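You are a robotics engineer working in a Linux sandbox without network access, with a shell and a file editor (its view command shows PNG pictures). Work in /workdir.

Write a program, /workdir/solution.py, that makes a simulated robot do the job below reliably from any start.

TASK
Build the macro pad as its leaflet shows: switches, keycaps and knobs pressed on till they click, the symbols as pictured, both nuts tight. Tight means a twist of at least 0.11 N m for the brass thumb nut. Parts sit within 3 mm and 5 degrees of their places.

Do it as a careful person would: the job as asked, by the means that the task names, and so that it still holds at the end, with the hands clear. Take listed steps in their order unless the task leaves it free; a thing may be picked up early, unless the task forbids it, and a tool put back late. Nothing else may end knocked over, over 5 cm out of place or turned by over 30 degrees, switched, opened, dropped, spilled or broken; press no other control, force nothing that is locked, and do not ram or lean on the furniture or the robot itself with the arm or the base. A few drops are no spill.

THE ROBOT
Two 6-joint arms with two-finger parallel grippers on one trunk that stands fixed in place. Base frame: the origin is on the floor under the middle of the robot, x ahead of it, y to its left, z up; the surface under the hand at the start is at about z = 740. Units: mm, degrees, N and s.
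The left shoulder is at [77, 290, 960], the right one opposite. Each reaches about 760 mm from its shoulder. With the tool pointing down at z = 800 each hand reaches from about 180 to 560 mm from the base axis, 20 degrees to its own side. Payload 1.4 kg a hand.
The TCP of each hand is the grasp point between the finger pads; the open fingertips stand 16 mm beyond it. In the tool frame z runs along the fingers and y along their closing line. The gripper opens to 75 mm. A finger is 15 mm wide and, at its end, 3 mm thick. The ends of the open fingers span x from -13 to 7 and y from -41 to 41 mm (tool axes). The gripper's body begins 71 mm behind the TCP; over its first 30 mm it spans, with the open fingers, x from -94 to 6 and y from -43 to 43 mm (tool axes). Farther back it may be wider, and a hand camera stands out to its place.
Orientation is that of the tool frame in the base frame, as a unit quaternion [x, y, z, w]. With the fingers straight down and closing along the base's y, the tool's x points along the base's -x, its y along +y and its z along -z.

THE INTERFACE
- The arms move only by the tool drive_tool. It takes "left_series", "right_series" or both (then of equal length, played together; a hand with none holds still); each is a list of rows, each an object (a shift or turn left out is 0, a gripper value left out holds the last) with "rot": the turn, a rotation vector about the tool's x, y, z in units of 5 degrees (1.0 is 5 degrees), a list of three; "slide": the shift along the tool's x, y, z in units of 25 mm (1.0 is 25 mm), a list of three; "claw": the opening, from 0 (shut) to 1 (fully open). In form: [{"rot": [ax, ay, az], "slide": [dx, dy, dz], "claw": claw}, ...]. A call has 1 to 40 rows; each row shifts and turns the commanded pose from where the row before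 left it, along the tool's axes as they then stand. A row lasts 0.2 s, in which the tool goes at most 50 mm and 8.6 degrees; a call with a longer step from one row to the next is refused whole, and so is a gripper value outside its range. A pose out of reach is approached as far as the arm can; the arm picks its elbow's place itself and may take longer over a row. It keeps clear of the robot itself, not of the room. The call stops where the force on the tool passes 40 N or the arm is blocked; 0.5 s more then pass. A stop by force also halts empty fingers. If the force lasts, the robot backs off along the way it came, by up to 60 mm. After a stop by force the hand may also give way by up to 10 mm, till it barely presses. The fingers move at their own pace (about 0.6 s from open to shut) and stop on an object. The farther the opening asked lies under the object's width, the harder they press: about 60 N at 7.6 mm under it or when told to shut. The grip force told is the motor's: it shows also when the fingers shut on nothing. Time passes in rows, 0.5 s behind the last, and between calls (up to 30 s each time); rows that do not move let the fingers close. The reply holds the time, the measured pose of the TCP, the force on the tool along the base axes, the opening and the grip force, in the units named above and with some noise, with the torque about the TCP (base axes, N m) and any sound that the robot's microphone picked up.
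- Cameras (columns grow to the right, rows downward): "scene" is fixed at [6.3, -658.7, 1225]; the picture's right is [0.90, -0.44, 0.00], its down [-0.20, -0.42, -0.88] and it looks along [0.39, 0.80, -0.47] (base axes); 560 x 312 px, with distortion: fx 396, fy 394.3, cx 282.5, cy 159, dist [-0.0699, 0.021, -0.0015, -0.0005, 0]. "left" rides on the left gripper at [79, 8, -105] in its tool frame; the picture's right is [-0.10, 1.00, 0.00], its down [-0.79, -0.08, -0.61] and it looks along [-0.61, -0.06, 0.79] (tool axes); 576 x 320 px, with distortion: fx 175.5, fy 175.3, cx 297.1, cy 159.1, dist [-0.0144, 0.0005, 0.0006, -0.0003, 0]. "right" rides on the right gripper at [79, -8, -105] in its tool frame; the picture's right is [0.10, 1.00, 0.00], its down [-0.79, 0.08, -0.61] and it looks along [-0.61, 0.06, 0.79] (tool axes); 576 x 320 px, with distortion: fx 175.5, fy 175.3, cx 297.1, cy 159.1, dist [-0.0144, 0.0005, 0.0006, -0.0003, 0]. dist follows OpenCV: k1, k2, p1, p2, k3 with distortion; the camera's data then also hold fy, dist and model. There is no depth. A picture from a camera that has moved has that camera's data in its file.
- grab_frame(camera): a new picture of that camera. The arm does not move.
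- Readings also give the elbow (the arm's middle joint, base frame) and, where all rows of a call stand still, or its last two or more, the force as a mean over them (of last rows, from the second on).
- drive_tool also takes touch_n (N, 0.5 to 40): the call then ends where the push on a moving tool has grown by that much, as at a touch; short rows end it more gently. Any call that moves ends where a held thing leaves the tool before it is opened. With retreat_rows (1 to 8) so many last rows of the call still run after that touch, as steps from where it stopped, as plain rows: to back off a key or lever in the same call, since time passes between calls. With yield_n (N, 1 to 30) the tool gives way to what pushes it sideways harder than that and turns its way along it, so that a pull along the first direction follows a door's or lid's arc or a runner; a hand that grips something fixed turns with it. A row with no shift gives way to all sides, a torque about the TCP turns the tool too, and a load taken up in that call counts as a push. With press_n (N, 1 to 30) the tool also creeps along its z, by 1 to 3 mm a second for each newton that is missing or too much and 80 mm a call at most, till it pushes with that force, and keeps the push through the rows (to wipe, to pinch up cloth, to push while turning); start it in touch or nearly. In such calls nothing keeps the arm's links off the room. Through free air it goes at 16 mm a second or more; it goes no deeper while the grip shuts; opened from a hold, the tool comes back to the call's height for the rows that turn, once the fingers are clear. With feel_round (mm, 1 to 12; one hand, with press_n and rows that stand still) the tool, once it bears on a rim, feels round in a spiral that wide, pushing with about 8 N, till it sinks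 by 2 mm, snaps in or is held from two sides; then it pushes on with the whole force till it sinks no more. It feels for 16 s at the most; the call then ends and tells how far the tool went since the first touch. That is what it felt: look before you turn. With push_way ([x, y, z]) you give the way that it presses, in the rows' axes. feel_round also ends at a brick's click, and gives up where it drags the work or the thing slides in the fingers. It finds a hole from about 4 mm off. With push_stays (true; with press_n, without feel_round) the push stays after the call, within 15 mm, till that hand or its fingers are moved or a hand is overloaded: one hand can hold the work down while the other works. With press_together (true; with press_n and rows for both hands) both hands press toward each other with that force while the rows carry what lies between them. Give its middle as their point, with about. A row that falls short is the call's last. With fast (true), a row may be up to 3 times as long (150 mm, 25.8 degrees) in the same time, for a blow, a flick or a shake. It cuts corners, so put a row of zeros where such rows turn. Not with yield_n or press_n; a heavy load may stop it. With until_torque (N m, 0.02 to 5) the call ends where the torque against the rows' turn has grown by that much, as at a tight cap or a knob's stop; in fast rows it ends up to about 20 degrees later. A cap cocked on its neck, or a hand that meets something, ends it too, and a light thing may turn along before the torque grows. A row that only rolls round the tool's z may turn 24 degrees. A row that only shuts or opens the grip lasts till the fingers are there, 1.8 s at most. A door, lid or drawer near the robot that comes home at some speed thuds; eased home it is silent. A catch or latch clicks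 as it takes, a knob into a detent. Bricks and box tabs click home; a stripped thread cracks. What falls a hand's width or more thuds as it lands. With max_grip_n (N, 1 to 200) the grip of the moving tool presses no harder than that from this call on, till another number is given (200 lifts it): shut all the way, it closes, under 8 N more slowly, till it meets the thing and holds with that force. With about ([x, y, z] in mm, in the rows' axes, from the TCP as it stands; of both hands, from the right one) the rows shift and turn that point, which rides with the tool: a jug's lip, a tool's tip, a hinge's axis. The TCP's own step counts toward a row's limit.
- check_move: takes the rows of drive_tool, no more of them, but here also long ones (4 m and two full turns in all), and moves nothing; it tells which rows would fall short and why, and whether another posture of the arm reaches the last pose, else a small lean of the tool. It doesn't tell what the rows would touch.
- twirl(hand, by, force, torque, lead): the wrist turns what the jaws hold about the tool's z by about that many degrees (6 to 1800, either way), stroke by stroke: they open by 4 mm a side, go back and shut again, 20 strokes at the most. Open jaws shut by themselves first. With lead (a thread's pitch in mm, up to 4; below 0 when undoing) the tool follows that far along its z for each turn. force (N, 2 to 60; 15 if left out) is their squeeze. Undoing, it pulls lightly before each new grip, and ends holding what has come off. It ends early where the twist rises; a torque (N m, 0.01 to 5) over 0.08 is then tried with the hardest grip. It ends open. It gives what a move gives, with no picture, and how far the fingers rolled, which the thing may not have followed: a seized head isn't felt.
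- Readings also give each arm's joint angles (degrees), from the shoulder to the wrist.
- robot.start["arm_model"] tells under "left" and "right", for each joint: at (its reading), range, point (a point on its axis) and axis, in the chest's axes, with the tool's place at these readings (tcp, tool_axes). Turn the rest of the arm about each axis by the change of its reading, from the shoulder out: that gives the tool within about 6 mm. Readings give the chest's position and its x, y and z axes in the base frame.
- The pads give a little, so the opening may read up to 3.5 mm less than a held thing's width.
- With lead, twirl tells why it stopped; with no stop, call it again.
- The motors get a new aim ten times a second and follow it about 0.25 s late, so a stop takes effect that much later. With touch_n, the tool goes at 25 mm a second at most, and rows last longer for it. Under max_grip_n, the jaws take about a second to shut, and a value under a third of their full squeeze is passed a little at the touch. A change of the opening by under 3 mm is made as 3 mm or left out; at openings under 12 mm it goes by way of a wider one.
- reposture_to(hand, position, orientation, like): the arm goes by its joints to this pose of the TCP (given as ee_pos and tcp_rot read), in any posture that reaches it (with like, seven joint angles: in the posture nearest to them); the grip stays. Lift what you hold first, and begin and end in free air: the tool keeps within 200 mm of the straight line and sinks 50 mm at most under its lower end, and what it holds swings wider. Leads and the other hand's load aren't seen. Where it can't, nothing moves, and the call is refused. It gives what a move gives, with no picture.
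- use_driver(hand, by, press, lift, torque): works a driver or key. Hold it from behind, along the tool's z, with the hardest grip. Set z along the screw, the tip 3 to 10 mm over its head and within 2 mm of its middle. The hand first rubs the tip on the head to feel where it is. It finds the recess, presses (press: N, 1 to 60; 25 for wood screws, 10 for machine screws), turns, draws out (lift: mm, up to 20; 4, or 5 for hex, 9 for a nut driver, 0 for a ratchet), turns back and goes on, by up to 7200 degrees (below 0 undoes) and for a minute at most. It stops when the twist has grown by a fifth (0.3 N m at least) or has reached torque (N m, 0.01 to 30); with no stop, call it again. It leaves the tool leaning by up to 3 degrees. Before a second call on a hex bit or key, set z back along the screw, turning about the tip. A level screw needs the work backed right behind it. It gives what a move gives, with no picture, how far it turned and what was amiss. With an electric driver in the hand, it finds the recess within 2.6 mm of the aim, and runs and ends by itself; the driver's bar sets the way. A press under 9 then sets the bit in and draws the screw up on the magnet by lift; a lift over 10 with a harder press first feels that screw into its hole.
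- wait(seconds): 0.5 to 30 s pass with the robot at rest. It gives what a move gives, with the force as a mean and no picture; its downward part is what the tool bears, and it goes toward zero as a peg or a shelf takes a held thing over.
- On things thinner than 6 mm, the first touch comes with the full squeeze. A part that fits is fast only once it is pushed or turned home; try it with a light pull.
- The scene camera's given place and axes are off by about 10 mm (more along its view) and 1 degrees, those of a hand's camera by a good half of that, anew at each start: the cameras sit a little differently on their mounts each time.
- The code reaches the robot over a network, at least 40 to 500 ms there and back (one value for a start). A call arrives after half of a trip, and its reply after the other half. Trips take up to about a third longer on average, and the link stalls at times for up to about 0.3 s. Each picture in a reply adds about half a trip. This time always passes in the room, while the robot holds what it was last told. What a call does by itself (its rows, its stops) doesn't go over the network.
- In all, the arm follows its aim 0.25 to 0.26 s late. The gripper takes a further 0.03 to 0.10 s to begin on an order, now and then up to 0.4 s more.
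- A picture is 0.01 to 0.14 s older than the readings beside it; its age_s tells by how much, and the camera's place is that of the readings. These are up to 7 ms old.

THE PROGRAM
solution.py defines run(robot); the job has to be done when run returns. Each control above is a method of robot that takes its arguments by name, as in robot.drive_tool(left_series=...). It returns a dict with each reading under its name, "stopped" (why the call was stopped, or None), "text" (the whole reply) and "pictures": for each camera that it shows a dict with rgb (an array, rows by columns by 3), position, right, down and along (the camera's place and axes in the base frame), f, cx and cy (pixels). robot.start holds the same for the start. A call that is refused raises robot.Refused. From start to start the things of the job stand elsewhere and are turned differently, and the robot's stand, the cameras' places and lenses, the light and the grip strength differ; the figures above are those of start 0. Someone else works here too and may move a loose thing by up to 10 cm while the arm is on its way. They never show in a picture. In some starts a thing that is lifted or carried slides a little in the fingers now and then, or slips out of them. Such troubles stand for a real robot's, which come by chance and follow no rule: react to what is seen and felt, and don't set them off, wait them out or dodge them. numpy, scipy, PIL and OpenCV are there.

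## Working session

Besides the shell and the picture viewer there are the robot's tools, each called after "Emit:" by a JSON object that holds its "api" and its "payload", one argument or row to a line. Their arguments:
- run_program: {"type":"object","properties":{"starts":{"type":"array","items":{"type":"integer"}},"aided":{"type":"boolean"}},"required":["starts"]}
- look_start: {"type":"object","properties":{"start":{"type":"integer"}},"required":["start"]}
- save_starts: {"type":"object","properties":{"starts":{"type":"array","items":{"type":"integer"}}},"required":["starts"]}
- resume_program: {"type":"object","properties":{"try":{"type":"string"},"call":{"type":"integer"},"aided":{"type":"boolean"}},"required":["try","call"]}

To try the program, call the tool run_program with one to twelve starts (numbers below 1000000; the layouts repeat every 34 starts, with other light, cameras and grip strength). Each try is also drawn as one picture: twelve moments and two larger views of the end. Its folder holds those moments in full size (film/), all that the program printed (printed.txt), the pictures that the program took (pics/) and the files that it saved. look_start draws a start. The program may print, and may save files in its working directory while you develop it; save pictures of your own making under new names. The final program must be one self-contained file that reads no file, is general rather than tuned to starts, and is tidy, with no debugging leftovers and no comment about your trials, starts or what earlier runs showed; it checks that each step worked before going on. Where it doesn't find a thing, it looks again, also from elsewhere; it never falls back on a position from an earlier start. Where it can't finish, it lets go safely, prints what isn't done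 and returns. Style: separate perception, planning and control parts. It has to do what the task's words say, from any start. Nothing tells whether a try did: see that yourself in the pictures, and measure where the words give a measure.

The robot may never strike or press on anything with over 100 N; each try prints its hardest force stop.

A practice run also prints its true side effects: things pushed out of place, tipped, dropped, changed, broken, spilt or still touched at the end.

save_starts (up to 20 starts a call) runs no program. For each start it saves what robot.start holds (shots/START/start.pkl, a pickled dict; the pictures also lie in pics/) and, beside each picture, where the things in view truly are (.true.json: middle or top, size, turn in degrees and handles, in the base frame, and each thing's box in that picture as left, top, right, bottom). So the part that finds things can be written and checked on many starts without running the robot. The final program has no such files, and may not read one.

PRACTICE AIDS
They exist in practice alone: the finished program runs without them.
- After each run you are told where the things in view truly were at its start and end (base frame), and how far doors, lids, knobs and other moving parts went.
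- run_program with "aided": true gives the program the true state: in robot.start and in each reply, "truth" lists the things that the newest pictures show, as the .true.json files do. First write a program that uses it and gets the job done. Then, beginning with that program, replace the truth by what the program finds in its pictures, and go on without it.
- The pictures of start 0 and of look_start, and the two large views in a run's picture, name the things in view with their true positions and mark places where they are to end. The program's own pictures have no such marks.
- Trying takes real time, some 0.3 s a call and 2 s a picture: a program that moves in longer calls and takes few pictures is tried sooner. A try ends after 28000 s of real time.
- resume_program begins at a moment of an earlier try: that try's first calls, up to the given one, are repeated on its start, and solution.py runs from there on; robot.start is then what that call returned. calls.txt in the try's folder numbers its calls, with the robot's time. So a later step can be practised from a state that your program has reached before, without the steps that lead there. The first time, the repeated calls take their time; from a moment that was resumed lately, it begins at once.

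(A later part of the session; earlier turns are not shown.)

```bash
cd /workdir; cat src/k_skills.py
```

```text
# =============================================================================
# Control: taking, putting down and fitting
# =============================================================================
class Handling:
    """The moves of one hand with one thing."""
    GRIP_N = 35.0

    def __init__(self, cell, arm):
        self.cell, self.arm = cell, arm
        cell.use(arm)

    def look(self):
        picture = self.cell.look(self.arm)
        if self.cell.case.lost:
            raise Missing("the case is not where it was")
        return picture

    def align(self, goal, across, along, point=(0, 0, 10), rounds=3, see=None):
        """Corrects and looks in turn, till the hand is seen at the pose that `goal()` gives."""
        for _ in range(rounds):
            self.arm.settle(goal(), across, along, point, 8)
            picture = self.look()
            if see:
                see(picture)
            if self.arm.settle(goal(), 1.25 * across, 1.25 * along, point, 0):
                break
        return picture

    def follow_part(self, picture, part, slack):
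        """Refines the pose of a part that lies about. Returns what it explains of the picture."""
        moves, limits = freedoms(part.kind, part.pose, False, (slack, slack, 0.02), 3.0)
        if tilt_of(part.pose) % 180 > 10:
            moves, limits = np.vstack([moves[:3], np.r_[0, 0, 0, np.radians(2.5) * UP]]), np.r_[limits[:3], 1.0]
        gain, part.pose = fit_part([Patch(picture, part.pose[:3, 3])], part.kind, part.pose, moves, limits)
        return gain

    def confirm(self, picture, part):
        """Makes sure that the part still lies as it did."""
        _, _, rival = recognise([picture], [part.kind], part.pose[:3, 3], 7.5, self.cell.floor)[0]
        tries = []
        for start in (part.pose, shifted(part.pose, (rival[:3, 3] - part.pose[:3, 3]) * (1, 1, 0))):
            part.pose = start
            tries.append((self.follow_part(picture, part, 3.0), part.pose))
        gain, part.pose = tries[int(tries[1][0] > 1.25 * tries[0][0] + 30)]
        patch = Patch(picture, part.pose[:3, 3], 22)
        own, other = (patch.explain(part.kind, T)[0] for T in (part.pose, rival))
        odd = oddness([picture], part.kind, part.pose[:3, 3])
        log("hover", gain, own, other, odd, part.pose, rival, picture)
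        if gain < 40 or other > 1.25 * own + 30 or odd > 45:
            raise Missing(f"the {part.kind.name} is not where it was")
        if part.vote(picture):
            raise Trouble(f"the {part.kind.name} faces another way than it seemed to")

    def take(self, part, grip):
        arm, kind = self.arm, part.kind
        level = inverse(part.pose) @ grip.tool
        arm.travel(raised(grip.tool, HOVER), grip.opening)
        part.lost = True
        self.confirm(self.look(), part)
        part.guesses = [(np.inf, kind, part.pose)]
        arm.settle(raised(part.pose @ level, HOVER), 2.0, 4.0, tries=4)
        for height, across, along in ((10, 0.9, 2.0), (0, 0.8, 0.6)):
            arm.slide(raised(part.pose @ level, height + 1), 4)
            picture = self.align(lambda: raised(part.pose @ level, height), across, along, rounds=2,
                                 see=lambda picture: self.follow_part(picture, part, 1.5))
            if part.vote(picture):
                raise Trouble(f"the {kind.name} faces another way than it seemed to")
        miss = arm.error(part.pose @ level)
        if np.abs(miss[:3]).max() > 3.5:
            raise Trouble(f"the fingers do not get round the {kind.name}")
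        arm.fingers(0, 2, max_grip_n=self.GRIP_N)
        hold = inverse(arm.tool) @ part.pose
        hold[1, 3] = 0
        if grip.square:
            hold[:3, :3] = squared(kind, hold[:3, :3])
        width = np.ptp(apply(hold, kind.points)[:, 1])
        log("closed", arm.opening, width, miss, hold[:3, 3], "wanted", grip.hold[:3, 3])
        if not width - 6 < arm.opening < width + 1.5:
            arm.fingers(grip.opening, 2)
            raise Trouble(f"the {kind.name} does not lie well in the fingers")
        arm.held, arm.hold = part, hold
        arm.rise(HOVER)
        self.see_held(self.look())

    def see_held(self, picture, reach=4.0, level=False):
        """Refines the held part's pose in the hand: shifts it across the line of sight, or on the level, and
        lets a keycap, with its sloping sides, roll between the pads. Returns how far it was shifted."""
        arm, kind = self.arm, self.arm.held.kind
        tool = picture.pose @ inverse(arm.model.mount)
        T, across = tool @ arm.hold, tool[:3, 1]
        way = unit(np.cross(across, UP if level else T[:3, 3] - picture.eye))
        roll = unit(np.cross(across, T[:3, 2])) * (kind.family == "keycap" and tilt_of(T) < 15)
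        patch = Patch(picture, T[:3, 3], 19)
        steps = np.linspace(-reach, reach, 2 * int(reach / 0.8) + 1)
        best = max(steps, key=lambda step: patch.explain(kind, shifted(T, step * way))[0] - step ** 2)
        moves = np.array([np.r_[0.4 * way, 0, 0, 0], np.r_[0.4 * across, 0, 0, 0], np.r_[0, 0, 0, 0.04 * roll]])
        gain, seen = fit_part([patch], kind, shifted(T, best * way), moves, np.array([4.0, 1.2, 0.7]), 6)
        change = difference(T, seen) * (gain > 60)
        hold = inverse(tool) @ nudged(T, np.r_[(change[:3] @ way) * way, change[3:]])
        sides = apply(hold, kind.points)[:, 1]
        arm.hold = shifted(hold, (0, -(sides.min() + sides.max()) / 2, 0))
        log("   held", gain, change[:3] @ way, np.degrees(change[3:] @ roll), np.degrees(np.arcsin(arm.hold[1, 2])))
        return abs(change[:3] @ way)

    def let_go(self, opening, lift=HOVER):
        self.arm.fingers(opening, 3)
        self.arm.held = None
        self.arm.rise(lift)

    def put_down(self, part, tool, opening):
        """Sets the held part down where it is with the tool in this pose."""
        arm, kind = self.arm, part.kind
        spot = (tool @ arm.hold)[:3, 3]

        def goal(height):
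            T = resting(kind, tool[:3, :3] @ arm.hold[:3, :3], spot, self.cell.floor) @ inverse(arm.hold)
            return raised(T, height + max(0, self.cell.floor(spot) + 0.7 - apply(T, hand_points(0)[0])[:, 2].min()))

        arm.travel(goal(HOVER))
        self.see_held(self.look())
        arm.slide(goal(5), 5)
        self.align(lambda: goal(4), 2.5, 1.5, rounds=1)
        arm.slide(goal(0.5), 1.5)
        arm.settle(goal(0), 4.0, 0.6, tries=5)
        T = arm.tool @ arm.hold
        log("put", T, arm.error(goal(0)))
        part.lost = not part.upright or tilt_of(T) > 10
        level = exp_rot(np.cross(T[:3, 2], UP)) @ T[:3, :3]
        part.pose = T if part.lost else resting(kind, level, T[:3, 3], self.cell.floor)
        self.let_go(opening + 4)

    def push(self, force, point):
        """Leans on a point of the hand from above with this force, and eases off."""
        arm = self.arm
        rest, load = arm.rest, arm.load(-force * UP, apply(arm.tool, point))
        arm.play([rest + share * load for share in (0.25, 0.5, 0.75, 1, 1, 1, 1, 0.6, 0.2)])


class Pecking(Handling):
    """Finds a narrow opening by touching down again and again, each time a little elsewhere."""
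    SEARCH = [(0, 0)] * 4 + [0.42 * np.sqrt(i) * np.array([np.cos(2.4 * i), np.sin(2.4 * i)]) for i in range(2, 19)]

    def __init__(self, cell, arm):
        super().__init__(cell, arm)
        self.trim, self.pecks, self.clicks = np.zeros(6), 0, arm.clicks

    @property
    def clicked(self):
        return self.arm.clicks > self.clicks

    def peck(self, goal, point, depth=5.0):
        """One touch at the pose that `goal()` gives. Returns the picture after it and the miss of the point."""
        arm = self.arm
        arm.peck(goal(), self.trim, max(5.0, 3 - arm.error(goal(), point)[2]), depth)
        self.cell.doubt_case(0.3)
        picture = self.look()
        miss = arm.error(goal())
        miss[:3] = (arm.error(goal(), point)[:3] - np.cross(miss[3:], arm.tool[:3, :3] @ point)) * (1, 1, 0)
        self.trim += np.clip(miss, -4, 4) * max(0.35, 1 / (1 + 0.7 * self.pecks))
        self.pecks += 1
        return picture, -arm.error(goal(), point)[:3]


class Fitting(Pecking):
    """Brings a held part into its seat."""

    def __init__(self, cell, arm, seat, yaw, lean):
        super().__init__(cell, arm)
        self.part, self.seat, self.kind, self.yaw, self.lean = arm.held, seat, seat.kind, yaw, lean

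    @property
    def foot(self):
        return apply(self.arm.hold, (0, 0, -self.kind.height / 2))

    def axes(self):
        """The tool's axes that hold the part upright, or as nearly so as the arm reaches."""
        arm, R = self.arm, self.cell.case.pose[:3, :3] @ tool_down(self.yaw, self.lean)
        trials = np.array([exp_rot(share * np.cross(R @ arm.hold[:3, 2], UP)) @ R for share in (1, 0.7, 0.4, 0)])
        margins = arm.margin(tool_poses(trials, self.seat.at(self.seat.mouth + 6)[:3, 3], arm.hold[:3, 3]))
        return trials[np.minimum(margins, 8).argmax()]

    def goal(self, height, aside=(0, 0)):
        """The tool's pose with the part this far from the seat's mouth."""
        middle = self.seat.at(self.seat.mouth + height)[:3, 3] + self.cell.case.pose[:3, :2] @ aside
        return tool_poses(self.axes(), middle, self.arm.hold[:3, 3])

    def flat_spot(self):
        """The nearest free place on the top round the seat: its height and its offset from the seat's mouth."""
        cell, seat = self.cell, self.seat
        height = FRAME_HEIGHT * cell.framed - seat.mouth
        asides = np.array([(x, y) for x in (-24, -21, -18, -15, 0, 15, 18, 21, 24) for y in range(-24, 25, 6)], float)
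        asides = asides[np.abs(asides[:, 1] + seat.y) < PLATE[1] - 4]
        places = asides + (0, seat.y)
        rise = [part.solid() for part in cell.parts if part.seat]
        rise += [(*box(cell.case.pose, (-3.5, y - 3.5, 0), (3.5, y + 3.5, SHAFT_HEIGHT)), 3.5)
                 for y in STUDS_Y + SHAFTS_Y]
        points = apply(cell.case.pose, np.c_[places, np.full(len(places), 8.0)])
        room = np.min([distance(points, solid) for solid in rise], axis=0) - self.kind.width / 2
        room[inside(places, WINDOW + (4, 8), (0, WINDOW_Y))] = -9
        tools = np.array([self.goal(height, aside) for aside in asides])
        room = np.minimum(room, clearance(tools, self.arm.opening + 1, rise) + 1)
        cost = 3 * np.maximum(3 - room, 0) + np.maximum(np.abs(asides[:, 0]) - 20, 0) / 2
        cost += np.linalg.norm(asides, axis=1) / 10 + reach_cost(self.arm, tools, 12, 20)
        return height, asides[cost.argmin()]

    def gauge(self):
        """Sets the part down on a flat spot. That tells how far it stands out of the fingers, and the picture
        then tells where it lies between them."""
        arm, (height, aside) = self.arm, self.flat_spot()
        arm.slide(self.goal(10, aside), 4)
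        self.align(lambda: self.goal(9, aside), 1.5, 2.5, self.foot, 1)
        arm.slide(self.goal(height + 6, aside), 4)
        for touch in range(5):
            picture, miss = self.peck(lambda: self.goal(height, aside), self.foot, 7.0 if touch % 2 else 5.5)
            arm.hold = shifted(arm.hold, -np.clip(miss[2], -4, 3) * arm.tool[2, :3])
            self.see_held(picture, 3.2, True)
            log("gauge", aside, miss, arm.force[2], arm.hold[:3, 3], picture)
            if touch and abs(miss[2]) < 0.45:
                break
        arm.slide(self.goal(6, aside), 4)
        arm.slide(self.goal(6), 4)

    def press_in(self):
        """Presses the part down with the fingers that hold it. Tells whether it has gone in for good."""
        for force in self.seat.forces:
            if not self.clicked:
                self.push(force, self.foot)
        picture = self.look()
        depth = self.arm.error(self.goal(0), self.foot)[2]
        slip = self.see_held(picture, 3.2, True)
        enough = {"switch": 1.6, "nut": 2.2}.get(self.kind.family, self.seat.mouth - self.seat.home - 0.7)
        log("pressed", self.clicked, depth, slip, picture)
        return self.clicked or depth - slip > enough

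    def enter(self):
        arm = self.arm
        arm.travel(arm.within_reach(self.goal(16)))
        self.see_held(self.look())
        self.gauge()
        stretch = rot_z(self.yaw)[:2, :2] * (1 + max(self.lean, 0) / 40, 1)
        for count, aside in enumerate(np.array(self.SEARCH) @ stretch.T, 1):
            picture, miss = self.peck(lambda: self.goal(0, aside), self.foot)
            log("peck", np.array(aside), miss, arm.force[2], self.clicked, picture)
            sunk = miss[2] < -self.seat.sunk
            if self.clicked or sunk and self.press_in():
                return
            if sunk or count == 10:
                arm.slide(self.goal(8), 4)
                self.gauge()
        raise Trouble(f"the {self.kind.name} does not go in")

    def fit(self):
        """Takes the part into its seat and lets go. A nut is left standing on its thread."""
        self.enter()
        self.part.seat, self.part.lost, self.part.presses = self.seat, False, 0
        self.cell.update_case()
        self.let_go(self.kind.width + (8 if abs(wrap(self.yaw, 180)) > 45 else 3.5))
        self.part.fast = self.clicked and self.kind is not NUT


class Pressing(Pecking):
    """Presses a part home with the shut fingers."""
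    FORCES = (16, 24, 32)

    def press(self, seat, height, yaw, lean):
        """The part's underside is at this height. Tells whether it has clicked."""
        arm, case, tip = self.arm, self.cell.case, fingertip(lean)

        def goal(above=0.0):
            top = apply(case.pose, (0, seat.y, max(height, seat.home + 0.8) + seat.kind.height + above))
            return tool_poses(tool_down(yaw, lean), top, tip)

        arm.travel(arm.within_reach(goal(HOVER)))
        arm.fingers(0, 1, max_grip_n=15)
        arm.slide(goal(9), 4)
        self.align(lambda: goal(8), 1.5, 2.5, tip, 1)
        for force in self.FORCES:
            for _ in range(6):
                _, miss = self.peck(goal, tip, 3.0)
                log("top", force, miss)
                if np.linalg.norm(miss[:2]) < 1.6:
                    self.push(force, tip)
                    break
            if self.clicked:
                break
        arm.rise(HOVER)
        return self.clicked
```

```bash
cd /workdir; cat src/l_large.py src/j_scout.py
```

```text
# =============================================================================
# Control: the case, the frame and the nuts
# =============================================================================
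class Dragging(Handling):
    """Draws one end of the case over the mat by its stud."""
    GRIP_N, MOST_PULL, OPENING, PAD = 30.0, 14.0, 24.0, (1.5, 0.0, 11.0)

    def pull(self, way):
        """Draws the hand this way, harder and harder till what it holds follows. Returns how far it went."""
        arm, start, force, gone = self.arm, self.arm.tool, 2.0, np.zeros(3)
        while np.linalg.norm(left := way - gone) > 3 and force < self.MOST_PULL:
            q = arm.model.joints(shifted(start, gone + unit(left) * min(np.linalg.norm(left), 6)))
            load = arm.load(force * (unit(left) + 0.3 * UP), apply(arm.tool, self.PAD))
            arm.play([q + arm.SAG + load] * 2)
            gone = (apply(arm.tool, self.PAD) - apply(start, self.PAD)) * (1, 1, 0)
            force += 1.2 * (np.linalg.norm(way - gone) > np.linalg.norm(left) - 2.5)
            log("pull", force, gone, arm.force, arm.error(start))
        arm.fingers(0, 2)
        return (apply(arm.tool, self.PAD) - apply(start, self.PAD)) * (1, 1, 0)

    def drag(self, y, target, yaw, lean):
        arm, case = self.arm, self.cell.case

        def goal(height):
            return tool_poses(tool_down(yaw, lean), apply(case.pose, (0, y, STUD_HEIGHT - 4 + height)), self.PAD)

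        arm.travel(arm.within_reach(goal(HOVER)), self.OPENING)
        self.align(lambda: goal(15), 2.0, 3.0, rounds=1)
        arm.slide(goal(1), 4)
        self.align(lambda: goal(0), 1.5, 1.2, rounds=2)
        arm.fingers(0, 2, max_grip_n=self.GRIP_N)
        stud, pivot = apply(case.pose, [(0, y, 0), (0, -y, 0)])
        stud += self.pull((target - stud) * (1, 1, 0))
        along = unit(stud - pivot) * np.sign(y)
        case.pose = pose(np.c_[np.cross(along, UP), along, UP], stud - y * along)
        self.cell.doubt_case(5)
        self.let_go(self.OPENING, 2 * HOVER)
        self.look()


class Framing(Pecking):
    """Takes the wooden frame by its long sides and lowers it over the studs."""
    GRIP_N, OPENING, PAD = 30.0, 66.0, np.array([1.5, 0.0, 9.0])

    def __init__(self, cell, arm, yaw, lean, along):
        super().__init__(cell, arm)
        self.level = tool_poses(tool_down(yaw, lean), np.array([0, along, FRAME_HEIGHT / 2]), self.PAD)
        self.grasp = np.array([0, along, 0])

    def see(self, picture, doubt=1.0):
        """Refines the held frame's pose in the hand."""
        arm, in_world = self.arm, picture.pose
        H = carry(arm.hold[:3, 3] - self.PAD) @ np.kron(np.eye(2), arm.hold[:3, :3])
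        covariance = H @ spread((0.5, doubt, doubt), (2 * doubt, 0.7, 0.5)) @ H.T
        frame = Body(frame_edges(), arm.hold, covariance, frame_boxes())
        picture.pose = arm.model.mount
        share = EdgeFit(picture, spread(0.01, 0.001), [frame]).run(8 * doubt).share_found()
        picture.pose = in_world
        log("   frame", share, frame.seen, difference(np.eye(4), self.level @ frame.pose))
        if share > 0.45:
            arm.hold = frame.pose
        elif doubt < 4:
            self.see(picture, 2 * doubt)
        else:
            raise Trouble("the frame is not to be seen in the fingers")

    def take(self):
        arm, frame = self.arm, self.cell.frame

        def goal(height):
            return raised(frame.pose @ self.level, height)

        def check(_):
            if frame.lost:
                raise Missing("the frame is not where it was")

        arm.travel(arm.within_reach(goal(30)), self.OPENING)
        self.align(lambda: goal(25), 2.0, 4.0, rounds=1, see=check)
        arm.slide(goal(1), 5)
        self.align(lambda: goal(0), 1.2, 1.0, rounds=2, see=check)
        arm.fingers(0, 2, max_grip_n=self.GRIP_N)
        if abs(arm.opening - 2 * PLATE[0] + 1) > 3:
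            arm.fingers(self.OPENING, 2)
            raise Trouble("the frame does not lie well in the fingers")
        arm.held, arm.hold = frame, inverse(self.level)
        arm.rise(30)
        self.see(self.look(), 2.0)

    def goal(self, height, aside=(0, 0)):
        """The tool's pose with the frame level and this high over the studs' tops."""
        case, hold = self.cell.case.pose, self.arm.hold
        R = case[:3, :3] @ hold[:3, :3].T
        return pose(R, apply(case, self.grasp + (*aside, STUD_HEIGHT + height)) - R @ apply(hold, self.grasp))

    def ends(self):
        """Where the two holes are from the studs' tops."""
        studs = np.array([(0, y, 0) for y in STUDS_Y])
        return apply(inverse(self.cell.case.pose) @ self.arm.tool @ self.arm.hold, studs) - studs - STUD_HEIGHT * UP

    def lower(self):
        arm = self.arm
        arm.travel(arm.within_reach(self.goal(14)))
        self.see(self.look())
        self.align(lambda: self.goal(8), 1.2, 2.0, self.PAD, 2, self.see)
        for aside in self.SEARCH:
            picture, _ = self.peck(lambda: self.goal(0, aside), self.PAD, 5.5)
            self.see(picture)
            log("peck", np.array(aside), self.ends().ravel(), arm.force[2], picture)
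            if self.ends()[:, 2].max() < -2:
                arm.play([arm.aim + arm.load(-share * UP, arm.tool[:3, 3]) for share in (1, 2, 3, 3)])
                self.see(self.look())
                log("deeper", self.ends().ravel(), arm.force[2])
                if self.ends()[:, 2].max() < -3.5:
                    return
        raise Trouble("the frame does not go over the studs")

    def put_on(self):
        """Puts the frame on the case and sees that it lies flat on it."""
        cell, frame = self.cell, self.cell.frame
        self.take()
        self.lower()
        self.let_go(WIDEST, 35)
        cell.framed = True
        cell.doubt_case(1)
        cell.update_case()
        picture = self.look()
        seen = Body(frame_edges(False), cell.case.pose, spread((1.5, 1.5, 4), (2, 2, 0.5)), frame_boxes())
        share = EdgeFit(picture, spread(0.1, 0.03), [cell.board, seen]).run(8).share_found()
        gaps = apply(seen.pose, [(0, y, 0) for y in STUDS_Y])[:, 2] - CASE_HEIGHT
        log("framed", share, gaps, seen.pose, picture)
        if gaps.max() > 2.5:
            cell.framed, frame.pose = False, seen.pose
            cell.update_case()
            raise Trouble("the frame does not lie flat on the case")


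class Tightening(Handling):
    """Screws a nut down stroke by stroke, and tightens it."""
    PITCH, OPENING = 0.7, 26.0
    LIGHT_N, FIRM_N, TWIST = 15.0, 38.0, 0.2

    def __init__(self, cell, arm, seat, height, lean, yaws):
        super().__init__(cell, arm)
        self.seat, self.height, self.lean, self.yaws = seat, height, lean, yaws

    def tool(self, yaw):
        return nut_tool(self.seat.at(self.height)[:3, 3], yaw, self.lean)

    def swing(self, yaws, opening=None, **options):
        return self.arm.follow(self.arm.model.joints(np.array([self.tool(yaw) for yaw in yaws])), opening, **options)

    def see(self, picture):
        T = self.seat.at(self.height)
        gain, T = fit_part([Patch(picture, T[:3, 3])], NUT, T, np.c_[0.4 * np.eye(3), np.zeros((3, 3))],
                           np.array([0.5, 0.5, 4.0]))
        log("   nut", gain, T[:3, 3] - self.seat.at(0)[:3, 3], self.height)
        if gain > 60:
            self.height = np.clip(T[2, 3] - self.seat.at(0)[2, 3], self.seat.home, self.seat.mouth)

    def stroke(self, due):
        """Turns the nut once: firmly if it is seen to be down or is due to be, else lightly. Tells if it was tight."""
        arm = self.arm
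        self.cell.doubt_case(1.5)
        self.align(lambda: self.tool(self.yaws[0]), 1.5, 1.2, rounds=1, see=self.see)
        down = self.height < self.seat.home + (2.5 if due else 1.2)
        arm.fingers(0, 1, max_grip_n=self.FIRM_N if down else self.LIGHT_N)
        if abs(arm.opening - NUT.width) > 3:
            raise Trouble("the nut does not lie well in the fingers")
        stopped = self.swing(self.yaws[1:], until_torque=self.TWIST)
        log("stroke", down, stopped and stopped[:50], arm.torque, arm.force)
        arm.fingers(self.OPENING, 2)
        return down and "torque" in (stopped or "")

    def swing_back(self):
        misses = [np.linalg.norm(self.arm.error(self.tool(yaw))[3:]) for yaw in self.yaws]
        self.swing(self.yaws[np.argmin(misses)::-1])

    def tighten(self):
        """Turns till the nut is seen on the frame and its twist has stopped two strokes in a row."""
        arm, seat = self.arm, self.seat
        arm.travel(arm.within_reach(raised(self.tool(self.yaws[0]), HOVER)), self.OPENING)
        self.align(lambda: raised(self.tool(self.yaws[0]), HOVER), 2.0, 4.0, rounds=1)
        arm.slide(self.tool(self.yaws[0]), 4)
        needed, stops = (self.height - seat.home) / (self.PITCH * np.ptp(self.yaws) / 360), 0
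        for count in range(int(1.5 * needed) + 8):
            stops = stops + 1 if self.stroke(stops or count >= needed) else 0
            if stops == 2:
                arm.rise(2 * HOVER)
                return
            self.swing_back()
        raise Trouble("the nut does not get tight")


# =============================================================================
# Control: looking for things
# =============================================================================
class Scout:
    """Moves the cameras about to find the board, the leaflet and the parts."""
    TABLE_HEIGHT = 740.0
    SURVEY = np.array([(x, side * y, 0.0) for side in (1, -1)
                       for x, row in ((0, (70, 200, 330)), (-150, (330, 200, 70)), (140, (70, 200, 330))) for y in row])
    FAR, CLOSE = (250, 280, 220), (145, 160, 185, 210, 240)
    LEAST_MERIT = 70.0

    def __init__(self, cell, whim):
        self.cell, self.whim = cell, whim
        self.pictures, self.visited = [], []

    def get_bearings(self, data):
        """Finds the board in pictures from all cameras, then lets each hand learn where it truly is."""
        cell, pictures = self.cell, {name: Picture(entry) for name, entry in data.items()}
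        for arm in cell.arms:
            picture = pictures[arm.hand]
            arm.model.fit_mount(picture, arm.opening)
            cell.mask(arm, picture)
            picture.pose = picture.reported
        board = find_board(pictures.values(), self.TABLE_HEIGHT)
        for arm in cell.arms:
            arm.model.begin(board)
            cell.locate(arm, pictures[arm.hand], least=0.75)
        for arm in cell.arms:
            cell.use(arm)
            located = []
            for i in range(7):
                place = (FRAME_X, arm.side * (70 + 40 * (i % 3)), 160 - 60 * min(sum(located), 1) + 5 * i)
                arm.travel(arm.within_reach(pose(tool_down(-30 * arm.side * (i % 3), 20), place)), WIDEST)
                picture = cell.snap(arm)
                arm.model.fit_mount(picture, arm.opening)
                cell.mask(arm, picture)
                located.append(any(cell.locate(arm, picture, widen, 0.7) for widen in (0, 4, 9)))
                if sum(located) == 3:
                    break
            else:
                raise Trouble(f"the {arm.hand} camera does not find the board")
        cell.leaflet.stand(*find_leaflet(self.views([(BOARD[0] + 40, y, 0) for y in (-150, -20, 150)], (300, 330))))

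    def view(self, point, distances, others=()):
        """A new picture of the point, or None where no camera gets there."""
        cell = self.cell
        arm, tool = best_view(cell.arms, cell.solids(), np.array(point, float), distances, others, self.whim)
        if arm is None:
            return None
        cell.use(arm)
        arm.travel(tool, LOOK_OPENING)
        self.pictures.append(cell.look(arm))
        return self.pictures[-1]

    def views(self, points, distances):
        return [picture for picture in (self.view(point, distances) for point in points) if picture]

    def close_views(self, point):
        """Those of the pictures at hand that show the point well, each from another side."""
        views, screens = [], self.cell.fixtures()
        for picture in sorted(self.pictures, key=lambda picture: np.linalg.norm(picture.eye - point)):
            ray = picture.eye - point
            good = np.linalg.norm(ray) < 180 and unit(ray)[2] > 0.55 and picture.local(point)[2] > 80
            if (good and picture.shows(picture.project(point + corners([-12] * 3, [12] * 3))[None]).all()
                    and not behind(picture.eye, point[None] - 3 * UP, screens)[0]
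                    and all(unit(ray) @ unit(view.eye - point) < 0.93 for view in views)):
                views.append(picture)
        return views[:3]

    def inspect(self, xy, kinds=KINDS, reach=9.0):
        """Looks closely at a spot, and lists the part that lies there if it is a new one."""
        cell = self.cell
        point = np.r_[xy[:2], cell.floor(xy) + 8]
        views = self.close_views(point)
        while len(views) < 3:
            picture = self.view(point, self.CLOSE, views)
            if picture is None:
                break
            views.append(picture)
        if not views:
            return
        found = recognise(views, kinds, xy, reach, cell.floor)
        if np.linalg.norm((found[0][2][:3, 3] - point)[:2]) > 0.7 * reach:
            found = max(found, recognise(views, kinds, found[0][2][:3, 3], 7.0, cell.floor), key=lambda f: f[0][0])
        guesses = [(merit, kind, raised(T, max(0, resting(kind, T[:3, :3], T[:3, 3], cell.floor)[2, 3] - T[2, 3])))
                   for merit, kind, T in found if merit > self.LEAST_MERIT]
        log("inspect", xy, len(views), guesses and guesses[0][0], guesses and guesses[0][1].name, guesses[0][2] if guesses else pose(p=point), views)
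        if guesses:
            merit, _, T = guesses[0]
            rivals = [part for part in cell.parts if np.linalg.norm(T[:3, 3] - part.pose[:3, 3]) < 11]
            if all(merit > 1.2 * part.guesses[0][0] for part in rivals):
                cell.parts = [part for part in cell.parts if part not in rivals]
                self.enter(Part(guesses), views)

    def enter(self, part, views):
        """Lists a new part, with its symbol read. Where there are then too many of its kind, the most doubtful
        one is taken for a lacking kind, or for nothing."""
        cell = self.cell
        cell.parts.append(part)
        for picture in views:
            part.vote(picture)
        while not part.legible and len(views) < 7 and (picture := self.view(part.pose[:3, 3], self.CLOSE, views)):
            views.append(picture)
            part.vote(picture)
        if cell.count(part.kind) > part.kind.count:
            ways = [(other, [guess for guess in other.guesses if guess[1] in self.lacking()])
                    for other in cell.loose(part.kind)]
            other, guesses = min(ways, key=lambda way: way[0].guesses[0][0] - sum(guess[0] for guess in way[1][:1]))
            cell.forget(other)
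            log("surplus", other, guesses and guesses[0][1].name)
            if guesses:
                self.enter(Part(guesses), self.close_views(other.pose[:3, 3]))

    def height_in(self, seat):
        """How high a part stands in its seat, or None if no picture from any side shows it there."""
        views = []
        while len(views) < 3 and (picture := self.view(seat.at(seat.home)[:3, 3], self.CLOSE, views)):
            views.append(picture)
            if self.cell.case.lost:
                raise Missing("the case is not where it was")
            if (height := seen_height(views, seat)) is not None:
                return height
        return None

    def lacking(self):
        """The kinds of which fewer parts are known than the kit has."""
        return [kind for kind in KINDS if self.cell.count(kind) < kind.count]

    def spots(self, least):
        """The places that stand out in the pictures at hand and are neither explained nor inspected."""
        cell, view = self.cell, TopView(ground)
        known = [(T, half + 1.5) for T, half in cell.fixtures()[1:] + [part.solid()[:2] for part in cell.parts]]
        for picture in self.pictures:
            view.add(picture, known + [cell.leaflet.sheet])
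        return [(score, point) for score, point in view.spots(least) if distance(point, cell.leaflet.solid) > 0]

    def inspect_spots(self, least):
        """Inspects the spots one after the other, the clear ones first, till no part is lacking."""
        for _ in range(3):
            spots, count = self.spots(least) if self.lacking() else [], len(self.cell.parts)
            log("spots", spots)
            while spots and self.lacking():
                last = self.visited[-1] if self.visited else np.zeros(3)
                _, point = spots.pop(np.argmin([np.linalg.norm(point - last) + 4000 * max(0.9 - score, 0)
                                                for score, point in spots]))
                taken = self.visited + [part.pose[:3, 3] for part in self.cell.parts]
                if all(np.linalg.norm((point - other)[:2]) > 8 for other in taken):
                    self.visited.append(point)
                    self.inspect(point)
            if len(self.cell.parts) == count:
                break

    def search_slabs(self):
        """Looks for lacking parts on top of the case and the frame."""
        cell = self.cell
        for body in [cell.case] + [cell.frame] * (not cell.framed):
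            for y in np.linspace(-120, 120, 9):
                points = apply(body.pose, [(x, y + along, 0) for x in (-16, 0, 16) for along in (-8, 8)])
                picture = self.lacking() and self.view(points.mean(0) + 14 * UP, self.CLOSE)
                for point in points if picture else []:
                    merit, _, T = recognise([picture], self.lacking() or KINDS, point, 10, cell.floor)[0]
                    if merit > 100 and all(np.linalg.norm(T[:3, 3] - part.pose[:3, 3]) > 11 for part in cell.parts):
                        self.inspect(T[:3, 3])

    def sweep(self, points):
        """Looks afresh at the table round these points, if a part is lacking."""
        if self.lacking():
            self.pictures, self.visited = [], []
            self.views(points, self.FAR)
            self.inspect_spots(0.6)

    def search(self, near=None):
        """Looks for the parts that are lacking: first round a point, then everywhere and ever more closely."""
        points = self.SURVEY
        if near is not None:
            self.pictures = []
            self.inspect(near, self.lacking() or KINDS, 14.0)
            points = points[np.sort(np.linalg.norm(points - near, axis=1).argsort()[:5])]
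        self.sweep(points)
        self.sweep(self.SURVEY + (-20, 25, 0))
        self.search_slabs()
        self.inspect_spots(0.4)

    def find_again(self, body):
        """Finds the case or the frame after it has been moved."""
        cell, last = self.cell, body.pose
        pictures = self.views([last[:3, 3] * (1, 1, 0) + (0, y, 0) for y in (-90, 0, 90)], (300, 330))
        wooden = body is cell.frame or cell.framed
        rough = (find_frame if wooden else find_case)(pictures, last)
        tries = [(0, last)]
        for picture in pictures:
            for level in {last[2, 3], 0.0, RAIL_HEIGHT} if body is cell.frame else {last[2, 3]}:
                body.pose = raised(rough, level - rough[2, 3])
                body.covariance = spread((9, 9, 0.01), (0.002, 0.002, 5))
                tries.append((EdgeFit(picture, spread(0.3, 0.1), [body]).run(20).share_found(), body.pose))
        share, body.pose = max(tries, key=lambda entry: entry[0])
        body.covariance, body.lost = planar(2, 1), share < 0.4
        cell.follow_case()
        if body.lost:
            raise Trouble("the case or the frame is not to be found")
```

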